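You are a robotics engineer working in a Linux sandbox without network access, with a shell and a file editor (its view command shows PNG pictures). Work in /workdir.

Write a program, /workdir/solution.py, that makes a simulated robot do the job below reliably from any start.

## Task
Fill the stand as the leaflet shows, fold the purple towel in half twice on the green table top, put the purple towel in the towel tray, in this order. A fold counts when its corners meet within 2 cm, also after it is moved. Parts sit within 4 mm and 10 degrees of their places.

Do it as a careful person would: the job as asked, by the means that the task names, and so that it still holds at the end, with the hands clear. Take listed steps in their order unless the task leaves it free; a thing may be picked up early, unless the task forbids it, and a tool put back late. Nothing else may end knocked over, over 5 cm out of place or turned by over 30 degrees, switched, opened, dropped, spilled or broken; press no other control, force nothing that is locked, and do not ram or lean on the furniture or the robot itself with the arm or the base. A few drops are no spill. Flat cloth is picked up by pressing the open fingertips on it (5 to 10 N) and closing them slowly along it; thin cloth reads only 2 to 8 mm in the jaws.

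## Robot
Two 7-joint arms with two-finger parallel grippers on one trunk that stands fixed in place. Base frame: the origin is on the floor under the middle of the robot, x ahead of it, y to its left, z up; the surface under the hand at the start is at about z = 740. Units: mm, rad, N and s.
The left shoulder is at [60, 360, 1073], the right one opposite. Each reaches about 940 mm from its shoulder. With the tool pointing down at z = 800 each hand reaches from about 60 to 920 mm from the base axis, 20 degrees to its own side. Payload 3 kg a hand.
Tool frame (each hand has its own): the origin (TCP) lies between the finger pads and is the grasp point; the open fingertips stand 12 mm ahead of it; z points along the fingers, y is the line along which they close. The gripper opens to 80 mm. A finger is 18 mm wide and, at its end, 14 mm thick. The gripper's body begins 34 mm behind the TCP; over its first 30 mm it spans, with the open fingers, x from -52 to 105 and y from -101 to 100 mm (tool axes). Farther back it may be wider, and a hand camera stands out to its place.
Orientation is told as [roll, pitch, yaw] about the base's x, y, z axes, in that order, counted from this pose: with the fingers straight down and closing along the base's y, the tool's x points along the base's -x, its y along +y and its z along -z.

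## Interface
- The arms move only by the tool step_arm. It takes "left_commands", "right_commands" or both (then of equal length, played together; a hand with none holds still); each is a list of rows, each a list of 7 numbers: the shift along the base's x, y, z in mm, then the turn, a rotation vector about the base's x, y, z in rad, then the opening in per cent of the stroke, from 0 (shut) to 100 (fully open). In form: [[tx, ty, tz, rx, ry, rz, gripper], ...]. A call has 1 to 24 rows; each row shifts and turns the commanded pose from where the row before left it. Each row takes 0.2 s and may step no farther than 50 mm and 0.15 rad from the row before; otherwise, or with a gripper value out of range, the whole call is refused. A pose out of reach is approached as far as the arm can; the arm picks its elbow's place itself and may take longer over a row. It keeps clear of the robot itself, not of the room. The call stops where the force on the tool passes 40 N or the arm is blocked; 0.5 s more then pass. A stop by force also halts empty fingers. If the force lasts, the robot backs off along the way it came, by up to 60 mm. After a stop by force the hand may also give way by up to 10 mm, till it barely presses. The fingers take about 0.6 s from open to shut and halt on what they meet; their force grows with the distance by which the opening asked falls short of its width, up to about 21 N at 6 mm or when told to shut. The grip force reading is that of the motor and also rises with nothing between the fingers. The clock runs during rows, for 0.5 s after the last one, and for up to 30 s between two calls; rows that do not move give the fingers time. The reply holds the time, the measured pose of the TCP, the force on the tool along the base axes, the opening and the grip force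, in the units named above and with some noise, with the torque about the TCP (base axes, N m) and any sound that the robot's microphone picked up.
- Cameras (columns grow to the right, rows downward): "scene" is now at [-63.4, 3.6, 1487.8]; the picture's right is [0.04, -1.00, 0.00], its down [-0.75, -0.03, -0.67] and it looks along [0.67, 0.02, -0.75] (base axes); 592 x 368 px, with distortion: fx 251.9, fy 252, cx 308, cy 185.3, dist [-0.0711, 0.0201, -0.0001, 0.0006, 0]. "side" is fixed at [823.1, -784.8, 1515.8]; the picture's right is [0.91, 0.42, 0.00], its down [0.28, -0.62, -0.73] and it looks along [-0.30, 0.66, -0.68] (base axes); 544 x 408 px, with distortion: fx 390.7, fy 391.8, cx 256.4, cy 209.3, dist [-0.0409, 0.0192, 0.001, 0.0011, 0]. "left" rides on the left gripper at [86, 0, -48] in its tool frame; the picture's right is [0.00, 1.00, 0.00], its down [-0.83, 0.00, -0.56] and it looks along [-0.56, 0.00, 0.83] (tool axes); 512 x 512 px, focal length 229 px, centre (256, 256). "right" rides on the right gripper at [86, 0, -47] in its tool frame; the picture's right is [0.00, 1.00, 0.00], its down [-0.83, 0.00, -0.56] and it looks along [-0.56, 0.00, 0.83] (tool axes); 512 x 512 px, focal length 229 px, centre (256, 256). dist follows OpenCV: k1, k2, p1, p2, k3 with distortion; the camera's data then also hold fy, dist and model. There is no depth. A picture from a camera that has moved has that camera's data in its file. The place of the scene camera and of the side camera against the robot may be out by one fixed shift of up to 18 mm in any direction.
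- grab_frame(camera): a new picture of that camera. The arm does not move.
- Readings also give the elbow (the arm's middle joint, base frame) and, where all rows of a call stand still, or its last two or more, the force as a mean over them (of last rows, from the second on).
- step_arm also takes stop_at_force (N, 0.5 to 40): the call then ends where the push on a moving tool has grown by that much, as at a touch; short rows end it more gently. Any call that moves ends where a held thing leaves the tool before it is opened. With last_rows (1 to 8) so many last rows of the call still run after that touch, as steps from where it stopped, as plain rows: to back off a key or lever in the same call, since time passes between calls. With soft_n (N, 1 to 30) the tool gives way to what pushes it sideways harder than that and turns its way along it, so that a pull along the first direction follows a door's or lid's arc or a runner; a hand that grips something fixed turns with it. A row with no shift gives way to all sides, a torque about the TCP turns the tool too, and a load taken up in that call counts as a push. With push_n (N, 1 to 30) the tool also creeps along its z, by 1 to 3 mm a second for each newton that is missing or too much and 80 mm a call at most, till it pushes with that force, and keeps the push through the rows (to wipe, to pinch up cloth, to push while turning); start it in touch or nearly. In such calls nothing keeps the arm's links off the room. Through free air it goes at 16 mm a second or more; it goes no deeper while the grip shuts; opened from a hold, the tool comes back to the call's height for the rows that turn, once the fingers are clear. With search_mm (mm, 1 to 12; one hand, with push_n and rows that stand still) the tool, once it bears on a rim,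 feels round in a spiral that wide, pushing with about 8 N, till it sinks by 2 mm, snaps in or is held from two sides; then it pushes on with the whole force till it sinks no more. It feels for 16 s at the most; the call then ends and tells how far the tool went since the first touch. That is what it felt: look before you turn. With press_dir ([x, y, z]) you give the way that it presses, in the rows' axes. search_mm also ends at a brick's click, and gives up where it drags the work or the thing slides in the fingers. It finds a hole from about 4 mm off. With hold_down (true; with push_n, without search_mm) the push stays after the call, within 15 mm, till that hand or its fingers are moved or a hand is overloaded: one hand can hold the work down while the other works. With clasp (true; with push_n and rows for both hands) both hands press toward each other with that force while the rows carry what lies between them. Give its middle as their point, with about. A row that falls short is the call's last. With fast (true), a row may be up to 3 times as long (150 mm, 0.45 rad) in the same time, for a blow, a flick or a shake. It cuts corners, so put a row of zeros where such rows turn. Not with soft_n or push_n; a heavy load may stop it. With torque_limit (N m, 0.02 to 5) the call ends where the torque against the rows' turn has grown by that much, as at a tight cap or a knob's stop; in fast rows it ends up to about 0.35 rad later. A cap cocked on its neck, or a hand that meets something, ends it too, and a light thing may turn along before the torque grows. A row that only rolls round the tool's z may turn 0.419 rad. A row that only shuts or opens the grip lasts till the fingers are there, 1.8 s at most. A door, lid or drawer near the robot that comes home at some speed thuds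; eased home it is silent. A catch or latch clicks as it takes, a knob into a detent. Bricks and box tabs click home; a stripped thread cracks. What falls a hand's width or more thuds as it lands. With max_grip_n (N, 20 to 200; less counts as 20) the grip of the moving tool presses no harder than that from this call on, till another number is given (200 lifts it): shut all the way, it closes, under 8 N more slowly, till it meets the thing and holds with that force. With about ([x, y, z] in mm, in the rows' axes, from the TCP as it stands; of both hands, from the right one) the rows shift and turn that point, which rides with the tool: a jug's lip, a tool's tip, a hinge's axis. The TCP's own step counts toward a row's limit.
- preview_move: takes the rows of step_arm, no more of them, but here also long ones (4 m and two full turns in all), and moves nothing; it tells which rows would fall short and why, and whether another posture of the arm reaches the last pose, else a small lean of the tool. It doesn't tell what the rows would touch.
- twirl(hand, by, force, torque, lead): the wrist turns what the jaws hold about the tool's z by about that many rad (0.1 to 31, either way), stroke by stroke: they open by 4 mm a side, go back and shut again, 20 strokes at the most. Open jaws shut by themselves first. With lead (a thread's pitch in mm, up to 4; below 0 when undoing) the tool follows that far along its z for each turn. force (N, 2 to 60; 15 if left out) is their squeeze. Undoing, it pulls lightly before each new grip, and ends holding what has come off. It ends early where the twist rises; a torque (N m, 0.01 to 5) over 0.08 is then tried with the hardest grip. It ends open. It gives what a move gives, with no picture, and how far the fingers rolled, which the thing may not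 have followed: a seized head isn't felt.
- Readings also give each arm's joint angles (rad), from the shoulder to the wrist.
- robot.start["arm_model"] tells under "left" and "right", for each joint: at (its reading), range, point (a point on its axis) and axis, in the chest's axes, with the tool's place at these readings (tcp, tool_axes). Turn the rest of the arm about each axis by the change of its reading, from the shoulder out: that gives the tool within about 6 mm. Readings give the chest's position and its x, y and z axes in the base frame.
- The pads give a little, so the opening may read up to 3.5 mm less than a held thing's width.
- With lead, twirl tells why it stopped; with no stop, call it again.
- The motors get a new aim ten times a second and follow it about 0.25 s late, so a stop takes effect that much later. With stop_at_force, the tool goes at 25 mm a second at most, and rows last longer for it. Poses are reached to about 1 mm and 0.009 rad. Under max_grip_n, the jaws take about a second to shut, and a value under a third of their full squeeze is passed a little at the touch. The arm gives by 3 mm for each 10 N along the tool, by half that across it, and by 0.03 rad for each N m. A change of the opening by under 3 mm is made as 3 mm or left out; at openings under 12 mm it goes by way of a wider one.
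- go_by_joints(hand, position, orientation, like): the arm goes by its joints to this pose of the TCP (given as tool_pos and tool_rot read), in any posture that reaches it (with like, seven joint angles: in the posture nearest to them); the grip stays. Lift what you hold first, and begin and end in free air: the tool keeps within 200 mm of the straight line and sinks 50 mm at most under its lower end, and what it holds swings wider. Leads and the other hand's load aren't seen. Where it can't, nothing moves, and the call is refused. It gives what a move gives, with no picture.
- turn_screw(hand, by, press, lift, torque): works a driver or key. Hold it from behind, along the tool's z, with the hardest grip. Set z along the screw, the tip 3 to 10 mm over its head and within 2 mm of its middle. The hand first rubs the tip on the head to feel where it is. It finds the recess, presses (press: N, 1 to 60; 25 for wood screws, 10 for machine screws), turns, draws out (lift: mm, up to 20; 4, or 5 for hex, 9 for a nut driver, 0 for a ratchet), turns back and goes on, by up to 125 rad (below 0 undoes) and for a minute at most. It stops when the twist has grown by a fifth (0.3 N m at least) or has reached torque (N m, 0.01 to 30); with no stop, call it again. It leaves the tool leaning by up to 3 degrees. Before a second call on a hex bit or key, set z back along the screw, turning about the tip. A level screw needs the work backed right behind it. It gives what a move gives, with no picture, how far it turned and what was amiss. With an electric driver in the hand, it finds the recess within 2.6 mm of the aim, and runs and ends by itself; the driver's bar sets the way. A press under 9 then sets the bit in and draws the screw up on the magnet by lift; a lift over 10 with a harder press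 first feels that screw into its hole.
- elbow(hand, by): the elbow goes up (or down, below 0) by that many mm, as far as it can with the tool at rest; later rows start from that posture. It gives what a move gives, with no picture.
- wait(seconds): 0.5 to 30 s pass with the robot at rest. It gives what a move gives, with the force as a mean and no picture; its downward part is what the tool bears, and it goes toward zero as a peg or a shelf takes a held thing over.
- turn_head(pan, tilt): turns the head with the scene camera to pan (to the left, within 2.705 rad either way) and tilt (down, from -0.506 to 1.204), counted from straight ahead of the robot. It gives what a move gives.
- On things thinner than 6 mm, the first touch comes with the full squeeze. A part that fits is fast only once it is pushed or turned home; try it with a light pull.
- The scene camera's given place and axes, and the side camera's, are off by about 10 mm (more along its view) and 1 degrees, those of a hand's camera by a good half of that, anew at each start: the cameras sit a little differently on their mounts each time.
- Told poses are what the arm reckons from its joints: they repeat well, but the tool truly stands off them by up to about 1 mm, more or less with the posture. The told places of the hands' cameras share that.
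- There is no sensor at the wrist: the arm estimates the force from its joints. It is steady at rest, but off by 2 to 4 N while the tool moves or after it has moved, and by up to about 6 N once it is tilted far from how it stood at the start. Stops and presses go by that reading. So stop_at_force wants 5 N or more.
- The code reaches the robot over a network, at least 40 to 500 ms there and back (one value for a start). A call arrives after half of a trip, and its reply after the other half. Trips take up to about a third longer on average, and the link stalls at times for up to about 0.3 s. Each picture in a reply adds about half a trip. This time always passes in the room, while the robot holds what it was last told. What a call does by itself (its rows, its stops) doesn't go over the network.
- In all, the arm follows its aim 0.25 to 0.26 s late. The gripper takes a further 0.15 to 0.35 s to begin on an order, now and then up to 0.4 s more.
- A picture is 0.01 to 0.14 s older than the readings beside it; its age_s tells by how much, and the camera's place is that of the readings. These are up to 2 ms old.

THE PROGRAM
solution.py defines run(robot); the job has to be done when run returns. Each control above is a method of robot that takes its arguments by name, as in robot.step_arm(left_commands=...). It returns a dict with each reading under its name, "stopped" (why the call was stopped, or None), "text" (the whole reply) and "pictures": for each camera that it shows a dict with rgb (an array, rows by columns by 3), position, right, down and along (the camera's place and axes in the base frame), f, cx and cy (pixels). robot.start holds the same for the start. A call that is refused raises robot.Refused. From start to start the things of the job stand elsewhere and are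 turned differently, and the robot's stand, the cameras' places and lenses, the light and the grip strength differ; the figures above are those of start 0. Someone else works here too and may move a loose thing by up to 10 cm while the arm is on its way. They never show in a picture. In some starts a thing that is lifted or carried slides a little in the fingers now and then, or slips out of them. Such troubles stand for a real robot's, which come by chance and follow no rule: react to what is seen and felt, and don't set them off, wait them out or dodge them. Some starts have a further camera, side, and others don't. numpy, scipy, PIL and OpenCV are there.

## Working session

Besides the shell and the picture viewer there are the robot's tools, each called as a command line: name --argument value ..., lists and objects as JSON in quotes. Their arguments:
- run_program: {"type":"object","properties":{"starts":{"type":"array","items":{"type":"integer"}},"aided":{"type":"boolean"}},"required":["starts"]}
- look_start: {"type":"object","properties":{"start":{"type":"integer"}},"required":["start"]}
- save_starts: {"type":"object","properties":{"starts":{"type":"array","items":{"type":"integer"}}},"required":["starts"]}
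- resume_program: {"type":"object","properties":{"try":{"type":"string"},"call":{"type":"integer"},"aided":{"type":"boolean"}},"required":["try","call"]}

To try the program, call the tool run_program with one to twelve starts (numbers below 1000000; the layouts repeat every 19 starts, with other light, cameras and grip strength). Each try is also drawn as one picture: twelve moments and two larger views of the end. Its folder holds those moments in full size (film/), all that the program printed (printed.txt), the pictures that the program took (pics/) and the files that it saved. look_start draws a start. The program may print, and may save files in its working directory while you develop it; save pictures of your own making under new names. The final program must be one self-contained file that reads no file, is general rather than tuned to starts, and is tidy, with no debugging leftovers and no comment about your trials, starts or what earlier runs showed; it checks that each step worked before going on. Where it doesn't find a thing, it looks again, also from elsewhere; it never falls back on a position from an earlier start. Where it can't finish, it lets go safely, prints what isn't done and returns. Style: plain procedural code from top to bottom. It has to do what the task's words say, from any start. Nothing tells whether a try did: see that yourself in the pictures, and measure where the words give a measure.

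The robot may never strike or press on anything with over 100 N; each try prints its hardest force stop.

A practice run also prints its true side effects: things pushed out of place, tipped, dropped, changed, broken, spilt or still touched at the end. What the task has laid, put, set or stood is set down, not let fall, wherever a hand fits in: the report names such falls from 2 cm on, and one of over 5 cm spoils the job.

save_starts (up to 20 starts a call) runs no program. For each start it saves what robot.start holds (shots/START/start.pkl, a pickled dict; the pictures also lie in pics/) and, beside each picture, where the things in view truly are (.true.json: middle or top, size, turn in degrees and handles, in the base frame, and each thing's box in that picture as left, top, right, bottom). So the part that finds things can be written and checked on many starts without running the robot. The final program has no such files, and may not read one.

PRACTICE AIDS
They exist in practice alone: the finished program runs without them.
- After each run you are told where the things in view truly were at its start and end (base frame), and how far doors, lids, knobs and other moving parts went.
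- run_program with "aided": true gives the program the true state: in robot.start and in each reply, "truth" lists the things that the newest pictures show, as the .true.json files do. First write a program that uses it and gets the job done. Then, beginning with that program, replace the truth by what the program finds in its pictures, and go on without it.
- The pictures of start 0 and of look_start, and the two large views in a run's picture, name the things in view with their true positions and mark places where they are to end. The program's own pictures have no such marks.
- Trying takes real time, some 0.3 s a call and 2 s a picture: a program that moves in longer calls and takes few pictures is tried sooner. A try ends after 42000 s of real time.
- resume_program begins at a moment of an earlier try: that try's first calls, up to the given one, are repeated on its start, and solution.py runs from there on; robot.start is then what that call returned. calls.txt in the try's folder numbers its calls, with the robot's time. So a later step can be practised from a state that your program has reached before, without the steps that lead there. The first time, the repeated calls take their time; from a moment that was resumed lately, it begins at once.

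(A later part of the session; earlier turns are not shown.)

```bash
cd /workdir && cat src/p3_stand.py
```

```text
# ---------------------------------------------------------------- the table and what is on it

SURVEYS = (((380, 330), (560, 210)), ((340, 480), (480, 300), (640, 200)), ((420, 220), (600, 400)))


def survey(bot, spots):
    """Pictures of the whole table, from both hands."""
    views = []
    for x, y in spots:
        travel(bot, {hand: pose_at((x, y * SIDE[hand]), 1130, 0.0, 0.15) for hand in HANDS}, opening=STROKE)
        views += [look(bot, hand) for hand in HANDS]
    return views


def find_table(views):
    """The lowest and highest x and y of the green top."""
    xs, ys = np.arange(100, 1100, 8), np.arange(-1000, 1000, 8)
    spots = at_height(lattice(xs, ys), TABLE)
    green = np.any([colours_at(view, spots) == GREEN for view in views], axis=0).reshape(len(xs), len(ys))
    green = cv2.morphologyEx(green.astype(np.uint8), cv2.MORPH_OPEN, np.ones((5, 5), np.uint8))
    top = spots[largest_patch(green).ravel(), :2]
    return np.percentile(top, [0.1, 99.9], axis=0) if len(top) else None


def largest_patch(mask):
    count, labels, stats, _ = cv2.connectedComponentsWithStats(mask.astype(np.uint8))
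    return labels == 1 + np.argmax(stats[1:, cv2.CC_STAT_AREA]) if count > 1 else labels > 0


def inside(spots, place, half_x, half_y):
    """Which spots lie in a rectangle about the place."""
    return np.all(np.abs(turned(spots - place[:2], -place[2])) < (half_x, half_y), axis=-1)


def table_spots(scene, spacing, margin=0.0):
    (x0, y0), (x1, y1) = scene.table
    return lattice(np.arange(x0 + margin, x1 - margin, spacing), np.arange(y0 + margin, y1 - margin, spacing))


def open_spots(scene, spacing, margin=0.0):
    """Spots of the table off the stand, the tray and the leaflet."""
    spots = table_spots(scene, spacing, margin)
    behind_edge = placed([150, 0], scene.leaflet.place)
    return spots[~(inside(spots, scene.stand.place, 64 + margin, 98 + margin)
                   | inside(spots, scene.tray.place, 110 + margin, 150 + margin)
                   | inside(spots, np.r_[behind_edge, scene.leaflet.place[2]], 150 + margin, 210 + margin))]


def find_furnishings(scene, views):
    """Note where the table, the stand, the tray and the leaflet are; tells whether all were seen."""
    scene.table = find_table(views)
    if scene.table is None:
        return False
    spots = table_spots(scene, 10)
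    for thing, least, size in ((scene.tray, 0.75, (130, 170)), (scene.stand, 0.7, (70, 100)),
                               (scene.leaflet, 0.7, (0, 0))):
        thing.place, score = find(views, thing.look, spots, 10)
        if score < least:
            return False
        spots = spots[~inside(spots, thing.place, *size)]
    return True


def find_loose_parts(scene, views):
    """Note roughly where the parts are that aren't in the stand yet."""
    for view in views:
        points = table_points(view)
        view.colour[np.any((points < scene.table[0] + 12) | (points > scene.table[1] - 12), axis=-1)] = 0
        for thing in (scene.leaflet, scene.tray):
            hull = placed(thing.hull, thing.place)
            pixels = project(view, hull[(hull - view.origin) @ view.axes[2] > 50])
            if len(pixels):
                cv2.fillConvexPoly(view.colour, cv2.convexHull(pixels.astype(np.int32)), 0)
    spots = open_spots(scene, 6, 10)
    for part in scene.parts:
        if not part.seated:
            place, score = find(views, part.hint, spots, 6)
            part.place = place if score > 0.1 else None
    spots = at_height(open_spots(scene, 12), TABLE + 20)
    colours = np.array([colours_at(view, spots) for view in views])
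    scene.towel = spots[2 * np.sum(colours == PURPLE, axis=0) > np.count_nonzero(colours, axis=0)]


def obstacles(scene, *without):
    """Points on the things that a hand has to keep clear of."""
    hulls = [(thing, thing.hull) for thing in (scene.stand, scene.tray, scene.leaflet)]
    hulls += [(part, part.stance.hull + [0, 0, SEAT_DEPTH * part.seated]) for part in scene.parts]
    return np.vstack([placed(hull, thing.place) for thing, hull in hulls
                      if thing.place is not None and not any(thing is other for other in without)])


def clearance(pose, gap, points):
    """The least distance of the hand from the points; below 0 where they meet."""
    local = (points - pose[:3]) @ tool_axes(pose)
    local[:, 1] = np.abs(local[:, 1])
    boxes = np.array([[(-9, gap / 2, -6), (9, gap / 2 + 16, 12)], [(-11, gap / 2, -34), (11, gap / 2 + 25, -6)],
                      [(-26, -103, -110), (26, 103, -34)], [(-54, -19, -100), (110, 19, -42)],
                      [(-46, -98, -156), (46, 98, -100)], [(-70, -70, -280), (70, 70, -150)]])
    beyond = np.maximum(boxes[:, :1] - local, local - boxes[:, 1:])
    return (np.linalg.norm(np.maximum(beyond, 0), axis=2) + np.minimum(beyond.max(axis=2), 0)).min(initial=np.inf)


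def can_take(hand, pose):
    """Whether the pose lies within the hand's reach and the turn of its wrist."""
    return reach_margin(hand, pose) > 0 and abs(pose[3] - middle_yaw(hand, pose)) < 2.6


def calibration_poses(scene, hand, thing, distance):
    """Free poses from which the hand's camera sees the thing in many ways."""
    target, points = at_height(thing.place[:2], STAND_TOP), obstacles(scene)
    poses = []
    for turn, pitch, nearer in ((1.7, 0.4, 0.92), (0.8, 0.0, 1.0), (0.0, 0.55, 0.83), (-0.8, 0.0, 1.0),
                                (-1.6, 0.55, 0.72), (-2.3, 0.1, 1.0)):
        yaw = middle_yaw(hand, target) + SIDE[hand] * turn
        tries = [viewpoint(target, yaw, pitch * share, distance * (1 + (nearer - 1) * share))
                 for share in (1.0, 0.6, 0.3)]
        poses += [pose for pose in tries if can_take(hand, pose) and clearance(pose, STROKE, points) > 35
                  and pose[2] > TRAVEL - 10][:1]
    return poses


def calibrate_cameras(bot, scene):
    """Calibrate the left camera on the stand and the right one on the tray."""
    targets = {"left": (scene.stand, 240), "right": (scene.tray, 340)}
    poses = {hand: calibration_poses(scene, hand, *target) for hand, target in targets.items()}
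    views = {hand: [] for hand in targets}
    while any(poses.values()):
        goals = {hand: poses[hand].pop() for hand in poses if poses[hand]}
        travel(bot, goals, level=TABLE + 190)
        for hand in goals:
            views[hand].append(look(bot, hand))
    return all([calibrate(bot, views[hand], thing) for hand, (thing, _) in targets.items()])


def look_round(bot, scene):
    """Find everything on the table and calibrate the cameras."""
    for spots in SURVEYS:
        views = survey(bot, spots)
        if find_furnishings(scene, views):
            if calibrate_cameras(bot, scene):
                views = [correct_view(view, bot.mount_error[view.hand]) for view in views]
                scene.table = find_table(views)
                scene.leaflet.place = find(views, LEAFLET.look, spots_round(scene.leaflet.place, 30, 5), 5)[0]
                find_loose_parts(scene, views)
                return
    raise Unfinished("the stand, the tray and the leaflet were not all found")


# ---------------------------------------------------------------- filling the stand

SEAT_DEPTH = STAND_FLOOR - TABLE
CARRY_LIFT = 96.0
LEANS = (0.0, 0.14, -0.14, 0.28, -0.28, 0.52, -0.52)
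STAND_UP_LEAN = -0.35


def seat_of(scene, part):
    return np.r_[placed(part.seat, scene.stand.place), scene.stand.place[2]]


def is_round(part):
    return len(part.stance.look.turns) == 1


def rate_holds(place, turns, grip, gap, points):
    """The poses of the hand with this grip on a part at the place, turned in these ways, the best first.

    A grip is the hand's turn against the part, its lean, its offset and its height over the table.
    """
    grip_turn, lean, offset, height = grip
    points = points[np.linalg.norm(points[:, :2] - place[:2], axis=1) < 330]
    holds = []
    for turn in turns:
        yaw = wrist_yaw("left", place, place[2] + turn + grip_turn)
        pose = pose_at(place[:2] + offset * heading(yaw), TABLE + height, yaw, lean)
        if can_take("left", pose) and can_take("left", raised(pose, CARRY_LIFT)):
            room = clearance(pose, gap, points)
            worth = min(room, 8) + 0.2 * min(room, 20) - 0.5 * abs(yaw - middle_yaw("left", pose))
            if room > 2:
                holds.append(SimpleNamespace(worth=worth, pose=pose, place=place + [0, 0, turn]))
    return sorted(holds, key=lambda hold: -hold.worth)


def free_spot(scene, part):
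    """An open place in easy reach of the left hand, turned so that the part is easy to take there."""
    spots = open_spots(scene, 20, 60)
    spots = spots[np.abs(np.linalg.norm(spots - shoulder("left")[:2], axis=1) - 480) < 140]
    points = np.vstack([obstacles(scene, part)[::3], scene.towel])[:, :2]
    room = np.linalg.norm(spots[:, None] - points, axis=2).min(axis=1)
    spot = spots[np.argmax(np.minimum(room, 120) - 0.05 * np.linalg.norm(spots - part.place[:2], axis=1))]
    return np.r_[spot, middle_yaw("left", spot) - part.stance.holds[0][0]]


def plan_moves(scene, part, aim):
    """Ways to "seat" the part, to "stand" it up or to "shift" it to a free spot, the best first."""
    stance, any_turn = part.stance, ALL_ROUND[::2]
    at_pick = np.vstack([obstacles(scene, part), scene.towel])
    at_goal = obstacles(scene, part, scene.stand) if aim == "seat" else at_pick
    goal = seat_of(scene, part) if aim == "seat" else free_spot(scene, part)
    goal_turns = (any_turn if is_round(part) or aim == "stand" else
                  (0.0, np.pi) if aim == "seat" else np.linspace(-1.3, 1.3, 9))
    plans = []
    for turn, offset, width in stance.holds[:1] if aim == "stand" else stance.holds:
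        for lean in (STAND_UP_LEAN,) if aim == "stand" else LEANS:
            height = stance.grip_height + 3 * abs(np.sin(lean))
            grip = (turn, lean, offset, height)
            goal_grip = {"seat": (turn, lean, offset, height + SEAT_DEPTH), "shift": grip,
                         "stand": (turn, lean + np.pi / 2, 0.0, part.upright.grip_height)}[aim]
            picks = rate_holds(part.place, any_turn if is_round(part) else (0.0,), grip,
                               min(width + 24, STROKE), at_pick)
            puts = rate_holds(goal, goal_turns, goal_grip, width + 8, at_goal) if picks else []
            plans += [SimpleNamespace(aim=aim, pick=picks[0].pose, put=put.pose, place=put.place, grip=grip, width=width,
                                      worth=picks[0].worth + put.worth - 12 * abs(lean) - 0.1 * abs(offset))
                      for put in (puts[::3] if aim == "stand" else puts[:1])]
    return sorted(plans, key=lambda plan: -plan.worth)


def choose_move(bot, scene, part):
    """The best move toward the part's seat that the arm can follow."""
    for aim in ("seat" if part.stance is part.upright else "stand", "shift"):
        for plan in plan_moves(scene, part, aim)[:8]:
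            over_pick, over_put = raised(plan.pick, CARRY_LIFT), raised(plan.put, CARRY_LIFT)
            if can_follow(bot, "left", [over_pick, plan.pick, over_pick, over_put, plan.put]):
                return plan
    raise Unfinished(f"the {part.name} is out of reach")


def camera_over(target, pose, height):
    """The pose shifted so that the camera is this high straight above the target."""
    return np.r_[target + [0, 0, height] - tool_axes(pose) @ CAMERA_IN_TOOL, pose[3:]]


def measure_part(view, part):
    """Note how and exactly where the part is, near where it was last seen; tells whether it is there."""
    lift = SEAT_DEPTH * part.seated
    for stance in (part.upright,) if part.seated or not part.lying else (part.upright, part.lying):
        place, score = find([view], stance.look, spots_round(part.place, 45, 3), 3, lift)
        if stance.edges:
            place, _, agree = fit_edges(view, stance.edges, place, lift)
            score = score if agree > (0.6 if part.lying else 0.35) else 0.0
        if score > 0.68:
            part.stance, part.place = stance, place
            return True
    return False


def inspect_part(bot, scene, part):
    """Look at the part from straight above and measure it; tells whether it is there."""
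    for _ in range(2):
        target = at_height(part.place[:2], TABLE + part.upright.height + SEAT_DEPTH * part.seated)
        points, now = obstacles(scene), tool_pose(bot, "left")[3]
        poses = [camera_over(target, pose_at(target, 0, wrist_yaw("left", target, now + turn), pitch), 135)
                 for pitch in (0.0, 0.3) for turn in (0, 0.6, -0.6, 1.2, -1.2, 2.0, -2.0, 3.0)]
        poses = [at_level(pose, max(pose[2], TRAVEL - 25)) for pose in poses]
        poses = [pose for pose in poses if can_take("left", pose) and clearance(pose, STROKE, points) > 15]
        if not (poses and travel(bot, {"left": poses[0]}, opening=STROKE) and measure_part(look(bot, "left"), part)):
            return False
        if np.linalg.norm(part.place[:2] - target[:2]) < 15:
            break
    return True


def locate_part(bot, scene, part):
    """Find the part anew and measure it."""
    for spots in ((), *SURVEYS):
        if spots:
            find_loose_parts(scene, survey(bot, spots))
            travel(bot, {"right": rest_pose("right")})
        if part.place is not None and inspect_part(bot, scene, part):
            return
    raise Unfinished(f"the {part.name} was not found")


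def settle(bot, hand, pose):
    """Bring the hand to the pose as exactly as it goes."""
    for _ in range(2):
        if not arrived(bot, hand, pose, 0.7):
            move(bot, {hand: pose})


def holds(bot, plan):
    return abs(finger_gap(bot, "left") - plan.width + 1.5) < 5


def let_go(bot, plan):
    set_fingers(bot, ["left"], [plan.width + 8] * 2)
    pose = tool_pose(bot, "left")
    move(bot, {"left": at_level(pose, max(pose[2], TRAVEL))}, step=30)


def pick_part(bot, part, plan):
    """Take the part, if it still is where it was measured, and lift it."""
    above = at_level(plan.pick, TABLE + part.stance.height + 25)
    if not travel(bot, {"left": above}, opening=min(plan.width + 24, STROKE)):
        return False
    scores = likeness([look(bot, "left")], part.stance.look, spots_round(part.place, 21, 3), part.place[2])
    if scores[len(scores) // 2] < max(0.5, 0.7 * scores.max()):
        return False
    if move(bot, {"left": plan.pick}, stop_at_force=9):
        settle(bot, "left", plan.pick)
        set_fingers(bot, ["left"], [plan.width + 4, 0], max_grip_n=20)
        if holds(bot, plan):
            move(bot, {"left": raised(plan.pick, CARRY_LIFT)}, step=30)
    if not holds(bot, plan) or bot.opening["left"]:
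        let_go(bot, plan)
        return False
    return True


def measure_stand(bot, scene, pose):
    """Look at the stand with the hand turned and raised as in the pose; tells whether it is there."""
    over = at_level(camera_over(at_height(scene.stand.place[:2], STAND_TOP), pose, 0), pose[2])
    over[:2] -= 45 * heading(pose[3])
    points = obstacles(scene)
    for share in (1.0, 0.7, 0.4, 0.0):
        goal = pose + share * (over - pose)
        if can_take("left", goal) and clearance(goal, STROKE, points) > 10:
            break
    move(bot, {"left": goal}, step=30)
    view = look(bot, "left")
    for reach in (0, 130):
        place = find([view], STAND.look, spots_round(scene.stand.place, reach, 8), 8)[0] if reach else scene.stand.place
        place, _, agree = fit_edges(view, STAND.edges, place)
        if agree > 0.25:
            scene.stand.place = place
            for part in scene.parts:
                if part.seated:
                    part.place = seat_of(scene, part)
            return True
    return False


def insert_part(bot, scene, plan):
    """Carry the held part to its seat and set it in; tells whether it went down into it."""
    planned_for = scene.stand.place
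    if not (measure_stand(bot, scene, raised(plan.put, CARRY_LIFT - SEAT_DEPTH)) and holds(bot, plan)):
        return False
    home = plan.put + [0, 0, 0, near_angle(scene.stand.place[2] - planned_for[2], 0.0), 0, 0]
    home[:2] = placed(turned(plan.put[:2] - planned_for[:2], -planned_for[2]), scene.stand.place)
    over_rim = raised(home, STAND_TOP - STAND_FLOOR + 17)
    move(bot, {"left": [raised(home, CARRY_LIFT - SEAT_DEPTH), over_rim]}, step=25)
    if not holds(bot, plan):
        return False
    settle(bot, "left", over_rim)
    move(bot, {"left": raised(home, -1)}, step=4, stop_at_force=6)
    if holds(bot, plan) and tool_pose(bot, "left")[2] > home[2] + 4:
        send(bot, {"left": [[0.0] * 7] * 4}, push_n=7, search_mm=5)
    return tool_pose(bot, "left")[2] < home[2] + 11


def set_down(bot, plan, pose):
    """Carry the held part to the pose on the table and leave it there."""
    now = tool_pose(bot, "left")
    level = max(now[2], pose[2] + CARRY_LIFT)
    if move(bot, {"left": [at_level(now, level), at_level(pose, level), raised(pose, 25)]}, step=25):
        move(bot, {"left": raised(pose, -4)}, step=5, stop_at_force=6)
    let_go(bot, plan)


def seat_part(bot, scene, part):
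    """Put one part in its place in the stand and see that it sits there."""
    for _ in range(8):
        locate_part(bot, scene, part)
        plan = choose_move(bot, scene, part)
        if not pick_part(bot, part, plan):
            continue
        if plan.aim != "seat":
            set_down(bot, plan, plan.put)
            part.place = plan.place
        elif insert_part(bot, scene, plan):
            let_go(bot, plan)
            part.place, part.seated = seat_of(scene, part), True
            if inspect_part(bot, scene, part) and np.linalg.norm(part.place[:2] - seat_of(scene, part)[:2]) < 4:
                return
            part.seated = False
        elif holds(bot, plan):
            aside = rate_holds(free_spot(scene, part), ALL_ROUND, plan.grip, plan.width + 8, obstacles(scene, part))
            set_down(bot, plan, aside[0].pose if aside else plan.pick)
            part.place = aside[0].place if aside else part.place
        else:
            let_go(bot, plan)
            part.place = None
    raise Unfinished(f"the {part.name} is not in the stand")


def fill_stand(bot, scene):
    travel(bot, {"right": rest_pose("right")})
    for part in scene.parts:
        seat_part(bot, scene, part)
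```

```bash
cd /workdir && cat src/p4_spread.py; cat src/p9_run.py
```

```text
# ---------------------------------------------------------------- seeing the towel

TOWEL_LENGTH, TOWEL_WIDTH = 455.0, 275.0
CELL = 2.0
SPACING = 3.0


def purple_map(views, cells, z):
    """Which cells show purple at this height in all views that see them, and which are seen."""
    purple = np.full(cells.shape[:2], np.inf)
    for view in views:
        pixels = project(view, at_height(cells, z)).astype(np.float32)
        tint = cv2.remap(view.tone[..., :2].min(axis=2).astype(np.float32), pixels, None, cv2.INTER_LINEAR)
        purple = np.where(in_sight(view, pixels), np.minimum(purple, tint), purple)
    return np.isfinite(purple) & (purple > 0.24), np.isfinite(purple)


def even_outline(points):
    """A closed line as evenly spaced points, counterclockwise."""
    points = gaussian_filter1d(points, 1.0, axis=0, mode="wrap")
    points = points if cv2.contourArea(points.astype(np.float32), True) > 0 else points[::-1]
    points = np.vstack([points, points[:1]])
    lengths = np.r_[0, np.cumsum(np.linalg.norm(np.diff(points, axis=0), axis=1))]
    marks = np.arange(0, lengths[-1], SPACING)
    return np.c_[np.interp(marks, lengths, points[:, 0]), np.interp(marks, lengths, points[:, 1])]


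def fit_line(points):
    """A point of the best line, its direction from the first point to the last, and the scatter."""
    middle = points.mean(axis=0)
    _, spread, directions = np.linalg.svd(points - middle)
    return middle, directions[0] * np.sign(directions[0] @ (points[-1] - points[0])), spread[1] / np.sqrt(len(points))


def outline_corners(outline, cloth):
    """The points where the outline juts out, each with a spot to pinch and how far it is from a flat corner."""
    back, ahead = np.roll(outline, 12, axis=0) - outline, np.roll(outline, -12, axis=0) - outline
    angles = (np.arctan2(back[:, 1], back[:, 0]) - np.arctan2(ahead[:, 1], ahead[:, 0])) % (2 * np.pi)
    corners = []
    for index in np.flatnonzero((angles == minimum_filter1d(angles, 21, mode="wrap")) & (angles < 2.3)):
        legs = [fit_line(np.take(outline, index + way * np.arange(3, 22), axis=0, mode="wrap")) for way in (1, -1)]
        near = cloth[np.linalg.norm(cloth - outline[index], axis=1) < 46]
        flaw = abs(legs[0][1] @ legs[1][1]) / 0.3 + max(legs[0][2], legs[1][2]) / 4
        corners.append(SimpleNamespace(index=index, tip=outline[index], spot=near.mean(axis=0), flaw=flaw,
                                       angle=angles[index]))
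    return corners


def towel_shape(scene, views, z=TABLE + 4):
    """What the views show of the towel from above; None where they show none."""
    (x0, y0), (x1, y1) = scene.table
    xs, ys = np.arange(x0 - 40, x1, CELL), np.arange(y0, y1, CELL)
    cells = lattice(xs, ys).reshape(len(xs), len(ys), 2)
    purple, seen = purple_map(views, cells, z)
    patch = binary_fill_holes(largest_patch(purple))
    if patch.sum() * CELL ** 2 < 5000:
        return None
    fine = cv2.resize(patch.astype(np.uint8) * 255, None, fx=4, fy=4, interpolation=cv2.INTER_LINEAR) > 127
    border = max(cv2.findContours(fine.astype(np.uint8), cv2.RETR_EXTERNAL, cv2.CHAIN_APPROX_NONE)[0], key=len)
    outline = even_outline(cells[0, 0] + CELL * (border[::4, 0, ::-1] - 1.5) / 4)
    cloth = cells[patch]
    return SimpleNamespace(outline=outline, cloth=cloth, middle=cloth.mean(axis=0), area=len(cloth) * CELL ** 2,
                           corners=outline_corners(outline, cloth), whole=seen[binary_dilation(patch)].all())


def within_reach(hand, pose):
    """The pose, drawn toward the shoulder as far as the arm needs."""
    while reach_margin(hand, pose) < 10 and np.linalg.norm(pose[:2] - shoulder(hand)[:2]) > 400:
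        pose = np.r_[pose[:2] + 15 * unit(shoulder(hand)[:2] - pose[:2]), pose[2:]]
    return pose


def see_towel(bot, scene):
    """Look at the towel from above with both hands."""
    views = []
    for shift in (0, 0, -120, 120):
        middle = scene.towel[:, :2].mean(axis=0) if len(scene.towel) else np.array([520.0, -50.0])
        spots = {hand: middle + (55 + shift, 170 * SIDE[hand]) for hand in HANDS}
        travel(bot, {hand: within_reach(hand, pose_at(spots[hand], 1130, 0.0, 0.3)) for hand in HANDS}, opening=STROKE)
        views += [look(bot, hand) for hand in HANDS]
        towel = towel_shape(scene, views)
        scene.towel = at_height(towel.cloth[::40], TABLE + 10) if towel else np.zeros((0, 3))
        if towel and towel.whole:
            return towel
    raise Unfinished("the towel was not found")


def best_rectangle(outline):
    """The rectangle that fits the outline: its place, with y along its length, and its half sizes."""
    middle, sizes, degrees = cv2.minAreaRect(outline.astype(np.float32))
    yaw = near_angle(np.radians(degrees) + (np.pi / 2 if sizes[0] > sizes[1] else 0), 0.0, np.pi)
    fit = least_squares(lambda v: np.max(np.abs(turned(outline - v[:2], -v[2])) - v[3:], axis=1),
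                        [*middle, yaw, min(sizes) / 2, max(sizes) / 2], loss="soft_l1", x_scale=[1, 1, 0.01, 1, 1])
    return fit.x[:3], fit.x[3:]


def rectangle_miss(outline, place, half):
    """How far the outline and the rectangle lie from each other at the worst."""
    local = turned(outline - place[:2], -place[2])
    at_corners = np.linalg.norm(local - lattice([-1, 1], [-1, 1])[:, None] * half, axis=2).min(axis=1)
    return max(np.abs(np.max(np.abs(local) - half, axis=1)).max(), at_corners.max())


def lies_flat(towel):
    place, half = best_rectangle(towel.outline)
    return np.abs(2 * half - (TOWEL_WIDTH, TOWEL_LENGTH)).max() < 15 and rectangle_miss(towel.outline, place, half) < 14


# ---------------------------------------------------------------- spreading the towel

TOUCH = TABLE + 15
PINCH_GAP = 36.0
INSET = 18.0


def holding(bot):
    """The hands that have cloth between their shut fingers."""
    return [hand for hand in HANDS if not bot.opening[hand] and finger_gap(bot, hand) > 1.2]


def pinch(bot, poses, gap=PINCH_GAP, push=7):
    """Press the open fingertips on the cloth and close them along it."""
    if not travel(bot, {hand: at_level(pose, TABLE + 70) for hand, pose in poses.items()}, opening=gap):
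        return False
    move(bot, {hand: raised(pose, 8 + 0.4 * (gap - PINCH_GAP)) for hand, pose in poses.items()}, step=15, max_grip_n=200)
    set_fingers(bot, poses, [gap] * 4, push_n=push)
    if not set_fingers(bot, poses, [*np.arange(gap - 3.6, 11, -3.6), 0], push_n=push):
        set_fingers(bot, poses, [0])
    return len(holding(bot)) == len(poses)


def release(bot, hands):
    """Open the fingers where they are and lift them off the cloth."""
    set_fingers(bot, hands, [STROKE])
    poses = {hand: tool_pose(bot, hand) for hand in hands}
    move(bot, {hand: [raised(pose, 20), at_level(pose, max(pose[2] + 20, TRAVEL))] for hand, pose in poses.items()},
         step=25)


def edge_poses(mat, across, span, z):
    """Both hands on a line along the mat, closing across it, with their cameras outward."""
    return {hand: pose_at(placed((across, SIDE[hand] * span / 2), mat), z, mat[2] - SIDE[hand] * np.pi / 2)
            for hand in HANDS}


def hands_fit(poses, points, room=8, gap=PINCH_GAP):
    return all(can_take(hand, pose) and clearance(pose, gap, points) > room for hand, pose in poses.items())


def choose_mat(scene, length):
    """The place on the table at which a towel of this length is best laid out, with y along it."""
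    points, tall = obstacles(scene), obstacles(scene, scene.tray)
    plan_view = np.unique(np.round(points[:, :2] / 12), axis=0) * 12
    half = np.array([TOWEL_WIDTH, length]) / 2
    options = []
    for yaw in np.radians(np.arange(-40, 41, 10)):
        spots = lattice(np.arange(scene.table[0, 0] + 120, 760, 15), np.arange(-200, 201, 15))
        beyond = np.abs(turned(plan_view, -yaw) - turned(spots, -yaw)[:, None]) - half
        room = np.minimum(beyond.max(axis=2).min(axis=1), spots[:, 0] - scene.table[0, 0] - np.abs(heading(yaw)) @ half)
        worth = np.minimum(room, 30) - 30 * abs(yaw) - 0.04 * np.linalg.norm(spots - (560, -20), axis=1)
        options += [(value, np.r_[spot, yaw]) for value, spot in zip(worth, spots)]
    for _, mat in sorted(options, key=lambda option: -option[0])[:1500]:
        if all(hands_fit(edge_poses(mat, way * across, length - 2 * INSET, z), tall, 15)
               for way in (1, -1) for across, z in ((half[0] - INSET, TOUCH), (half[0] + 40, TABLE + TOWEL_WIDTH))):
            return mat
    raise Unfinished("there is no room to spread the towel")


def stretch(bot, mat, across, z, longest):
    """Draw the hands apart until the cloth between them is taut; returns their distance."""
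    def span():
        return np.linalg.norm(tool_pose(bot, "left")[:2] - tool_pose(bot, "right")[:2])

    if span() < longest and not move(bot, edge_poses(mat, across, longest, z), step=2.5, stop_at_force=6):
        move(bot, edge_poses(mat, across, span() - 8, z))
    return span()


def lay_by_edge(bot, scene, longest):
    """Hang the towel between both hands and lay it down by drawing it over the table."""
    poses = {hand: tool_pose(bot, hand) for hand in HANDS}
    middle, chord = (poses["left"] + poses["right"])[:2] / 2, (poses["left"] - poses["right"])[:2]
    lead = np.sign((middle - scene.towel[:, :2].mean(axis=0)) @ heading(bearing(chord) - np.pi / 2))
    mat, top = choose_mat(scene, longest + 2 * INSET), TABLE + TOWEL_WIDTH + 15
    start, end = -lead * (TOWEL_WIDTH / 2 + 40), lead * (TOWEL_WIDTH / 2 - INSET)
    hung = edge_poses(mat, start, min(np.linalg.norm(chord), longest) - 10, top)
    if not move(bot, {hand: [raised(poses[hand], 40), (at_level(poses[hand], top + 100) + hung[hand]) / 2
                             - [0, 0, 50, 0, 0, 0], hung[hand]] for hand in HANDS}, step=30):
        return False
    span = stretch(bot, mat, start, top, longest)
    if len(holding(bot)) < 2:
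        return False
    way = [(start + lead * 110, top - 70), (end - lead * 25, TOUCH + 25), (end, TOUCH + 3)]
    return move(bot, {hand: [edge_poses(mat, across, span, z)[hand] for across, z in way] for hand in HANDS}, step=22)


def lay_by_tip(bot, scene, hand):
    """Hang the towel from one hand and lay it lengthwise, away from that hand's side."""
    mat, now = choose_mat(scene, TOWEL_LENGTH + 40), tool_pose(bot, hand)
    yaw = near_angle(mat[2], now[3], np.pi)
    way = [within_reach(hand, pose_at(placed((0, SIDE[hand] * along), mat), TABLE + height, yaw))
           for along, height in ((170, 480), (190, 480), (80, 380), (-200, 50), (-215, 25))]
    move(bot, {hand: [raised(now, 60), within_reach(hand, at_level(now, TABLE + 330)), *way]}, step=30)


def pinch_poses(scene, corners, closing):
    """Poses to pinch at each hand's corner, closing in about this direction; None where they don't fit."""
    points, poses = obstacles(scene), {}
    for hand, corner in corners.items():
        turns = (0, 0.3, -0.3, 0.6, -0.6) + (np.pi, np.pi + 0.4, np.pi - 0.4) * (len(corners) == 1)
        tries = [pose_at(corner.spot, TOUCH, wrist_yaw(hand, corner.spot, closing - SIDE[hand] * np.pi / 2 + turn))
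                 for turn in turns]
        poses[hand] = next((pose for pose in tries if hands_fit({hand: pose}, points, 3)), None)
    return None if any(pose is None for pose in poses.values()) else poses


def pair_worth(towel, first, second):
    """How much two corners look like the ends of a long edge, and how far they may be drawn apart."""
    chord = second.tip - first.tip
    distance, flaws = np.linalg.norm(chord), sorted([first.flaw, second.flaw])
    aside = (towel.outline - first.tip) @ heading(bearing(chord) + np.pi / 2)
    bulge = min(aside.max(), -aside.min())
    if -50 < distance - TOWEL_LENGTH < 18 and bulge < 45 and flaws[0] < 1.3:
        return 10 - flaws[0] - min(flaws[1], 2.5) - bulge / 30, TOWEL_LENGTH - 25
    return distance / 100, np.hypot(TOWEL_LENGTH, TOWEL_WIDTH) - 50


def plan_pairs(scene, towel):
    """Pairs of corners for the two hands, the best first: (poses, how far apart they may be drawn)."""
    plans = []
    for right, left in permutations(towel.corners, 2):
        chord = left.spot - right.spot
        if chord[1] > 170 and np.linalg.norm(chord) > 250:
            poses = pinch_poses(scene, {"left": left, "right": right}, bearing(chord) - np.pi / 2)
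            plans += [(*pair_worth(towel, right, left), poses)] if poses else []
    return [(poses, longest) for _, longest, poses in sorted(plans, key=lambda plan: -plan[0])]


def plan_tip(scene, towel):
    """The pose for one hand at the corner that juts out most."""
    for corner in sorted(towel.corners, key=lambda c: 60 * c.angle - np.linalg.norm(c.tip - towel.middle)):
        for hand in ("right", "left"):
            poses = pinch_poses(scene, {hand: corner}, bearing(corner.tip - corner.spot) + np.pi / 2)
            if poses:
                return poses
    raise Unfinished("no corner of the towel is in reach")


def spread_towel(bot, scene):
    """Lift and lay the towel by its corners until it lies flat."""
    best_area, idle = 0.0, 0
    for _ in range(12):
        towel = see_towel(bot, scene)
        if lies_flat(towel):
            return towel
        idle = 0 if towel.area > 1.08 * best_area else idle + 1
        best_area = max(best_area, towel.area)
        pairs = plan_pairs(scene, towel) if idle < 3 else []
        if pairs:
            poses, longest = pairs[min(idle // 2, len(pairs) - 1)]
            laid = pinch(bot, poses) and lay_by_edge(bot, scene, longest)
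        else:
            poses, laid, best_area = plan_tip(scene, towel), False, 0.0
            travel(bot, {hand: rest_pose(hand) for hand in HANDS if hand not in poses})
            pinch(bot, poses)
        if not laid and holding(bot):
            keeper = holding(bot)[0]
            if OTHER[keeper] in poses:
                release(bot, [OTHER[keeper]])
                travel(bot, {OTHER[keeper]: rest_pose(OTHER[keeper])})
            lay_by_tip(bot, scene, keeper)
        release(bot, [hand for hand in poses if not bot.opening[hand]] or list(poses))
        scene.towel = at_height(choose_mat(scene, TOWEL_LENGTH)[None, :2], TABLE)
    raise Unfinished("the towel could not be spread")


# ---------------------------------------------------------------- the job

def begin(robot):
    bot = SimpleNamespace(robot=robot, reply=robot.start, opening={hand: STROKE for hand in HANDS},
                          table_tone={hand: np.array([-0.13, -0.23, 4.87]) for hand in HANDS},
                          mount_error={hand: np.zeros(6) for hand in HANDS})
    scene = SimpleNamespace(table=None, stand=STAND, tray=TRAY, leaflet=LEAFLET, parts=leaflet_parts(),
                            towel=np.zeros((0, 3)))
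    for part in scene.parts:
        part.place, part.stance, part.seated = None, part.upright, False
    return bot, scene


def run(robot):
    bot, scene = begin(robot)
    try:
        look_round(bot, scene)
        fill_stand(bot, scene)
        spread_towel(bot, scene)
    except Unfinished as trouble:
        print("Not done:", trouble)
```

```bash
cd /workdir && cat src/p5_fold.py; echo -------; cat src/dev.py; echo -------; cat src/exp.py; echo ------; cat src/state.py; echo -----; cat mkstate.py; cat build.sh
```

```text
# ---------------------------------------------------------------- folding the towel
#
# The towel is held by an edge. A "front" is the place of such an edge: the middle of it, with x pointing away
# from the cloth. A grip tells for each hand where along the edge it pinches and how it is turned against the front.

HEM = 9.0


def extreme_corner(outline, direction):
    """The corner of the outline that lies farthest in the direction, sharpened by its two sides."""
    index = np.argmax(outline @ direction)
    (a, along_a, _), (b, along_b, _) = (fit_line(np.take(outline, index + way * np.arange(3, 13), axis=0, mode="wrap"))
                                        for way in (1, -1))
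    meet = a + along_a * np.linalg.lstsq(np.c_[along_a, -along_b], b - a, rcond=None)[0][0]
    return meet if np.linalg.norm(meet - outline[index]) < 8 else outline[index]


def front_between(right, left):
    """The front of the edge between two corners, and its length."""
    return np.r_[(right + left) / 2, bearing(left - right) - np.pi / 2], np.linalg.norm(left - right)


def find_front(outlines, yaw):
    """The front that faces about this way, from the outlines that show its right and left corner."""
    front, length = front_between(*(extreme_corner(outline, heading(yaw + way * np.pi / 4))
                                    for outline, way in zip(outlines, (-1, 1))))
    front[2] = near_angle(front[2], yaw)
    return front, length


def make_grip(hands, front, length, gap):
    """Two hands pinch near the corners with their cameras outward; one hand pinches in the middle."""
    holds = {}
    for hand in hands:
        along = SIDE[hand] * np.sign(np.cos(front[2])) * (length / 2 - INSET) * (len(hands) - 1)
        spot = placed((0, along), front)
        wanted = middle_yaw(hand, spot) if len(hands) == 2 else 0.0
        holds[hand] = (along, near_angle(front[2] + np.pi / 2, wanted, np.pi) - front[2])
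    return SimpleNamespace(holds=holds, gap=gap, depth=HEM + gap)


def grip_poses(grip, front, back, height):
    """The hands' poses this far behind the front and this high over the table."""
    return {hand: pose_at(placed((-back, along), front), TABLE + height, front[2] + turn)
            for hand, (along, turn) in grip.holds.items()}


def lead(bot, grip, stations, step):
    """Carry the held edge through stations (front, back, height); tells whether it is still held."""
    ways = {hand: [grip_poses(grip, *station)[hand] for station in stations] for hand in grip.holds}
    return move(bot, ways, step=step) and len(holding(bot)) == len(ways)


def take_edge(bot, grip, front, drop):
    """Pinch the edge and lift it until the cloth, which is this long, hangs free."""
    if not pinch(bot, grip_poses(grip, front, HEM + grip.gap / 2, TOUCH - TABLE), grip.gap):
        return False
    return lead(bot, grip, [(front, grip.depth, 70), (front, 0.6 * drop, drop + 5)], 30)


def see_front(bot, scene, grip, yaw):
    """The front of the end that lies on the table under the hands."""
    hands = sorted(grip.holds, key=lambda hand: grip.holds[hand][0])
    shapes = [towel_shape(scene, [look(bot, hand)], z=TABLE + 5) for hand in hands]
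    return find_front([shapes[0].outline, shapes[-1].outline], yaw)[0]


def fold_held(bot, scene, grip, front, drop, thickness):
    """Lay the lower half of the hanging cloth down backward, then bring the held edge over its end."""
    touch = drop - grip.depth + 15
    if not lead(bot, grip, [(front, -50, touch + 45), (front, 0, touch), (front, 0.36 * drop, 0.42 * drop)], 25):
        return False
    front = see_front(bot, scene, grip, front[2])
    log("front", front); _towel()
    if not lead(bot, grip, [(front, grip.depth + 30, thickness + 60)], 15):
        return False
    front = see_front(bot, scene, grip, front[2])
    log("front", front); _towel()
    return lead(bot, grip, [(front, grip.depth - 4, thickness + 22)], 10)


def lay_held(bot, grip, front, drop, floor):
    """Lay the hanging cloth down flat, with the held edge at the front."""
    touch = floor + drop - grip.depth + 15
    return lead(bot, grip, [(front, drop + 25, touch + 40), (front, drop, touch), (front, 0.5 * drop, floor + 0.4 * drop),
                            (front, grip.depth - 4, floor + 22)], 20)


-------


# ======== dev tail
import os as _os, time as _time, pickle as _pickle, traceback as _tb, functools as _ft
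np.set_printoptions(precision=2, suppress=True, linewidth=200)
_D = dict(t0=_time.time(), t=0.0, pics=[], truth={}, depth=0, n=0)
_TRY, _START = (int(v) for v in _os.path.basename(_os.getcwd()).split('_start')) if '_start' in _os.getcwd() else (0, 0)
def log(*a):
    with open("log.txt", "a") as f: print(f"[{_D['n']}] {_D['t']:.0f}/{_time.time()-_D['t0']:.0f}", "  " * _D['depth'], *a, file=f)
def _truth(r):
    for x in r.get('truth') or []:
        if 'centre' in x or x['name'] not in _D['truth']: _D['truth'][x['name']] = x
class _Proxy:
    def __init__(s, r): s._r = r; s.start = r.start; s.Refused = r.Refused; _truth(r.start); _D['t'] = r.start['t']
    def __getattr__(s, name):
        def call(**k):
            _D['n'] += 1
            try: r = getattr(s._r, name)(**k)
            except s._r.Refused as e:
                log('REFUSED', name, str(e)[:200]); raise
            _truth(r); _D['t'] = r.get('t', _D['t'])
            if name == 'grab_frame':
                _D['pics'].append(dict(hand=k['camera'], pic=r['pictures'][k['camera']], truth=r.get('truth'), n=_D['n'], gap=_D.get('gap', {}).get(k['camera'], 80),
                                       reply={a:b for a,b in _D['bot'].reply.items() if a not in ('pictures','truth','arm_model')}, mount=_D['bot'].mount_error.get(k['camera']) if 'bot' in _D else None))
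                log('pic', len(_D['pics']) - 1, k['camera'])
            elif name == 'preview_move':
                if 'short' in r['text']: log('preview', r['text'][:220])
            else:
                _D['gap'] = {h: r[h + '_finger_gap'] for h in HANDS}
                hs = [h for h in HANDS if h + '_commands' in k or k.get('hand') == h]
                extra = {a: b for a, b in k.items() if 'commands' not in a and name == 'step_arm'}
                log('.', name if name != 'step_arm' else len(k[hs[0] + '_commands']), extra or '', *[f"{h[0]} {r[h+'_tool_pos']} {np.array(r[h+'_tool_rot'])[::-1]} F{r[h+'_contact_force']} g{r[h+'_finger_gap']}" for h in hs], ('STOP ' + r['stopped'][:150]) if r.get('stopped') else '',
                    *[l[:200] for l in r['text'].split('\n') if 'sound' in l.lower() or 'search' in l.lower() or 'heard' in l.lower()])
            return r
        return call
def _short(v):
    if isinstance(v, SimpleNamespace):
        if hasattr(v, 'name'): return v.name
        if hasattr(v, 'robot') or hasattr(v, 'parts') or hasattr(v, 'rgb') or hasattr(v, 'points') or hasattr(v, 'mask'): return ''
        return '{' + ' '.join(f'{a}={_short(b)}' for a, b in vars(v).items()) + '}'
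    if isinstance(v, np.ndarray): return str(v) if v.size <= 12 else f'<{v.shape}>'
    if isinstance(v, (list, tuple)): return '(' + ' '.join(_short(x) for x in v[:6]) + ')'
    if isinstance(v, dict): return '{' + ' '.join(f'{a}:{_short(b)}' for a, b in v.items()) + '}'
    if isinstance(v, float): return f'{v:.2f}'
    return str(v)
def _trace(*names):
    for name in names:
        if name not in globals(): continue
        def wrap(f, name=name):
            def g(*a, **k):
                log('>', name, *[_short(x) for x in a]); _D['depth'] += 1
                try: r = f(*a, **k)
                finally: _D['depth'] -= 1
                log('<', name, _short(r)); return r
            return g
        globals()[name] = wrap(globals()[name])
def _result(*names):
    for name in names:
        if name not in globals(): continue
        def wrap(f, name=name):
            def g(*a, **k):
                t = _time.process_time(); r = f(*a, **k); log('=', name, _short(r), f'{_time.process_time()-t:.1f}s'); return r
            return g
        globals()[name] = wrap(globals()[name])
_NAMES = {'stand': 'guest stand', 'tray': 'towel tray', 'beaker': 'guest beaker', 'shampoo': 'small shampoo bottle', 'bath foam': 'small bath foam bottle', 'lotion': 'small lotion bottle', 'soap': 'guest soap'}
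def _check(name, things):
    f = globals()[name]
    def g(*a, **k):
        r = f(*a, **k)
        for th in things(*a):
            t = _D['truth'].get(_NAMES.get(th.name))
            if t and th.place is not None: log('   err', th.name, th.place[:2] - t['centre'][:2], round(float(np.degrees(near_angle(th.place[2] - np.radians(t['yaw']), 0, np.pi))), 1), 'z', t['foot_top_z'], 'tilt', t['tilt'])
        return r
    globals()[name] = g
_check('look_round', lambda b, s: [s.stand, s.tray, *s.parts]); _check('inspect_part', lambda b, s, p: [p]); _check('measure_stand', lambda b, s, p: [s.stand])
def _towel():
    t = _D['truth'].get('purple towel')
    if t: log('   TOWEL', [[int(v) for v in c] for c in t['own_corners']], 'open', t['lies_open'], 'top', t['top_z'])
_see = see_towel
def see_towel(*a, **k):
    r = _see(*a, **k); _towel()
    log('   seen', round(r.area), [(c.tip.round().astype(int).tolist(), round(float(c.angle), 1), round(float(c.flaw), 1)) for c in r.corners])
    p, h = best_rectangle(r.outline); log('   rect', p, 2 * h, round(float(rectangle_miss(r.outline, p, h)), 1))
    return r
_trace('spread_towel', 'pinch', 'lay_by_edge', 'lay_by_tip', 'stretch', 'release')
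_result('choose_mat', 'plan_pairs', 'plan_tip')
_trace('look_round', 'seat_part', 'pick_part', 'insert_part', 'set_down', 'inspect_part', 'straighten')
_result('find', 'fit_edges', 'calibrate', 'choose_move', 'find_table')
_begin = begin
def begin(robot):
    bot, scene = _begin(robot); _D['bot'], _D['scene'] = bot, scene; return bot, scene
_run = run
def run(robot):
    try: (globals().get('dev_run') or _run)(_Proxy(robot))
    except Exception: log(_tb.format_exc()); print(_tb.format_exc()[-600:])
    finally:
        log('mount', _D['bot'].mount_error if 'bot' in _D else '')
        _pickle.dump(_D['pics'], open('pics.pkl', 'wb'))
-------

def _pics(bot, hands):
    for h in hands: look(bot, h)
    _towel()

def _slide(bot, shifts, gaps, **k):
    n = len(gaps)
    return send(bot, {h: [[float(s[0] / n), float(s[1] / n), 0, 0, 0, 0, 100 * float(g) / STROKE] for g in gaps] for h, s in shifts.items()}, **k)

def _pinch(bot, poses, gap, shifts, push=7):
    travel(bot, {h: at_level(p, TABLE + 60) for h, p in poses.items()}, opening=gap)
    move(bot, {h: raised(p, 1) for h, p in poses.items()}, step=15, max_grip_n=200)
    set_fingers(bot, poses, [gap] * 5, push_n=push)
    _slide(bot, shifts, [*np.arange(gap - 3.6, 5, -3.6), 0], push_n=push)
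    set_fingers(bot, poses, [0], push_n=push)

def dev_run(robot):
    bot, scene = restore(robot)
    c = {"right": np.array([407., -232]), "left": np.array([434., 224])}
    yaw = bearing(c["left"] - c["right"]) - np.pi / 2
    mat = np.r_[(c["left"] + c["right"]) / 2 + 137 * heading(yaw), yaw]
    Y = heading(yaw + np.pi / 2)
    def go(P, *way, **k):
        return move(bot, {h: [P(*w)[h] for w in way] for h in HANDS}, **k)
    if _TRY in (17, 18):
        gap, flap, b = 38, 10, 20
        pitch = {17: 0.0, 18: 0.55}[_TRY]
        def P(across, z, half=228.5 - flap - gap, pitch=0.0):
            return {h: pose_at(placed((across, SIDE[h] * half), mat), z, yaw, pitch) for h in HANDS}
        _pinch(bot, P(-137 + b, TOUCH, 228.5 - flap - gap / 2), gap, {h: -SIDE[h] * Y * (gap / 2 - 2) for h in HANDS}); _pics(bot, HANDS)
        r = 137 - b; half = 228.5 - flap - gap + 2
        arc = [(-r * np.cos(t), TOUCH + 8 + 10 * t / np.pi + 0.8 * r * np.sin(t), half, pitch * t / np.pi) for t in np.linspace(0, np.pi, 9)]
        go(P, *arc[1:5], step=20); _pics(bot, HANDS)
        go(P, *arc[5:], step=20); _pics(bot, HANDS)
        _slide(bot, {h: SIDE[h] * Y * (gap / 2) for h in HANDS}, np.linspace(4, gap + 8, 7)[1:]); _pics(bot, HANDS)
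    else:
        gap = 38
        def P(across, z): return edge_poses(mat, across, 457 - 44, z)
        _pinch(bot, P(0, TOUCH), gap, {h: np.zeros(2) for h in HANDS}); _pics(bot, HANDS)
        go(P, (0, TABLE + 150), (90, TABLE + 160), step=25); _pics(bot, HANDS)
        go(P, (60, TABLE + 135), (0, TABLE + 110), (-70, TABLE + 50), (-100, TABLE + 28), step=20); _pics(bot, HANDS)
        _slide(bot, {h: -heading(yaw) * 15 for h in HANDS}, np.linspace(4, gap + 8, 5)[1:]); _pics(bot, HANDS)
    move(bot, {h: [raised(tool_pose(bot, h), 20), raised(tool_pose(bot, h), 140)] for h in HANDS}, step=30); _pics(bot, HANDS)
------

_STATE = {
    2: dict(mount={'left': [5.88, -2.26, -5.59, -0.13, -8.3, 11.51], 'right': [3.0, -0.63, 14.47, 1.37, 2.83, -0.39]}, stand=[628.0, 390.0, 0.5934119456780721], tray=[603.0, -534.0, -2.0420352248333655], leaflet=[816.7155694424331, 223.69945696689416, -0.12217304763960302], top=[715.0, -100.0]),
    0: dict(mount={'left': [-5.85, -4.64, -2.16, -2.21, 17.34, -2.26], 'right': [0.26, 0.52, -1.62, -1.27, -3.87, 14.01]}, stand=[617.0, 362.0, -0.6457718232379019], tray=[656.0, -424.0, -1.3439035240356338], leaflet=[788.1819193028667, 125.98229135613784, 0.15707963267948966], top=[715.0, -100.0]),
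    10: dict(mount={'left': [-1.31, -1.12, -3.33, 8.96, -12.13, -1.16], 'right': [0.65, 1.06, 3.94, -5.45, 0.89, -3.17]}, stand=[474.0, 355.0, 0.5934119456780721], tray=[478.0, -371.0, -1.7278759594743862], leaflet=[622.1315646635609, 420.9757482006774, 0.05235987755982996], top=[565.0, 0.0]),
}
def restore(robot):
    bot, scene = begin(robot); S = _STATE[_START]
    bot.mount_error = {h: np.array(v) for h, v in S['mount'].items()}
    bot.opening = {h: (0.0 if finger_gap(bot, h) < 25 else finger_gap(bot, h)) for h in HANDS}
    scene.stand.place, scene.tray.place, scene.leaflet.place = (np.array(S[k], float) for k in ('stand', 'tray', 'leaflet'))
    c = np.array(S['top']); scene.table = np.array([c - [360, 690], c + [360, 690]])
    for p in scene.parts: p.place, p.seated = seat_of(scene, p), True
    return bot, scene
-----
import sys,re,pickle,numpy as np
from dv import things
out='\n_STATE = {\n'
for a in sys.argv[1:]:
    run,i=a.split('_start'); P=pickle.load(open(f'runs/{a}/pics.pkl','rb')); T=things(int(i)%19); m={}
    for p in P:
        m[p['hand']]=[round(float(v),2) for v in p['mount']]
        for t in p.get('truth') or []:
            if t['name']=='guest stand' or (t['name']=='guest stand leaflet' and t['name'] not in T): T[t['name']]=t
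    pl=lambda t:[*t['centre'][:2],float(np.radians(t['yaw']))]
    lf=pl(T['guest stand leaflet']); lf[2]+=np.pi/2; lf[0]-=96*np.cos(lf[2]); lf[1]-=96*np.sin(lf[2])
    out+=f"    {i}: dict(mount={m}, stand={pl(T['guest stand'])}, tray={pl(T['towel tray'])}, leaflet={[float(v) for v in lf]}, top={T['green table top']['top'][:2]}),\n"
out+='''}
def restore(robot):
    bot, scene = begin(robot); S = _STATE[_START]
    bot.mount_error = {h: np.array(v) for h, v in S['mount'].items()}
    bot.opening = {h: (0.0 if finger_gap(bot, h) < 25 else finger_gap(bot, h)) for h in HANDS}
    scene.stand.place, scene.tray.place, scene.leaflet.place = (np.array(S[k], float) for k in ('stand', 'tray', 'leaflet'))
    c = np.array(S['top']); scene.table = np.array([c - [360, 690], c + [360, 690]])
    for p in scene.parts: p.place, p.seated = seat_of(scene, p), True
    return bot, scene
'''
open('src/state.py','w').write(out)
#!/bin/sh
cd /workdir; cat src/p[0-9]*.py "$@" > solution.py; python3 -c "import ast;ast.parse(open('solution.py').read())" && python3 -c "import solution" && wc -l solution.py
```

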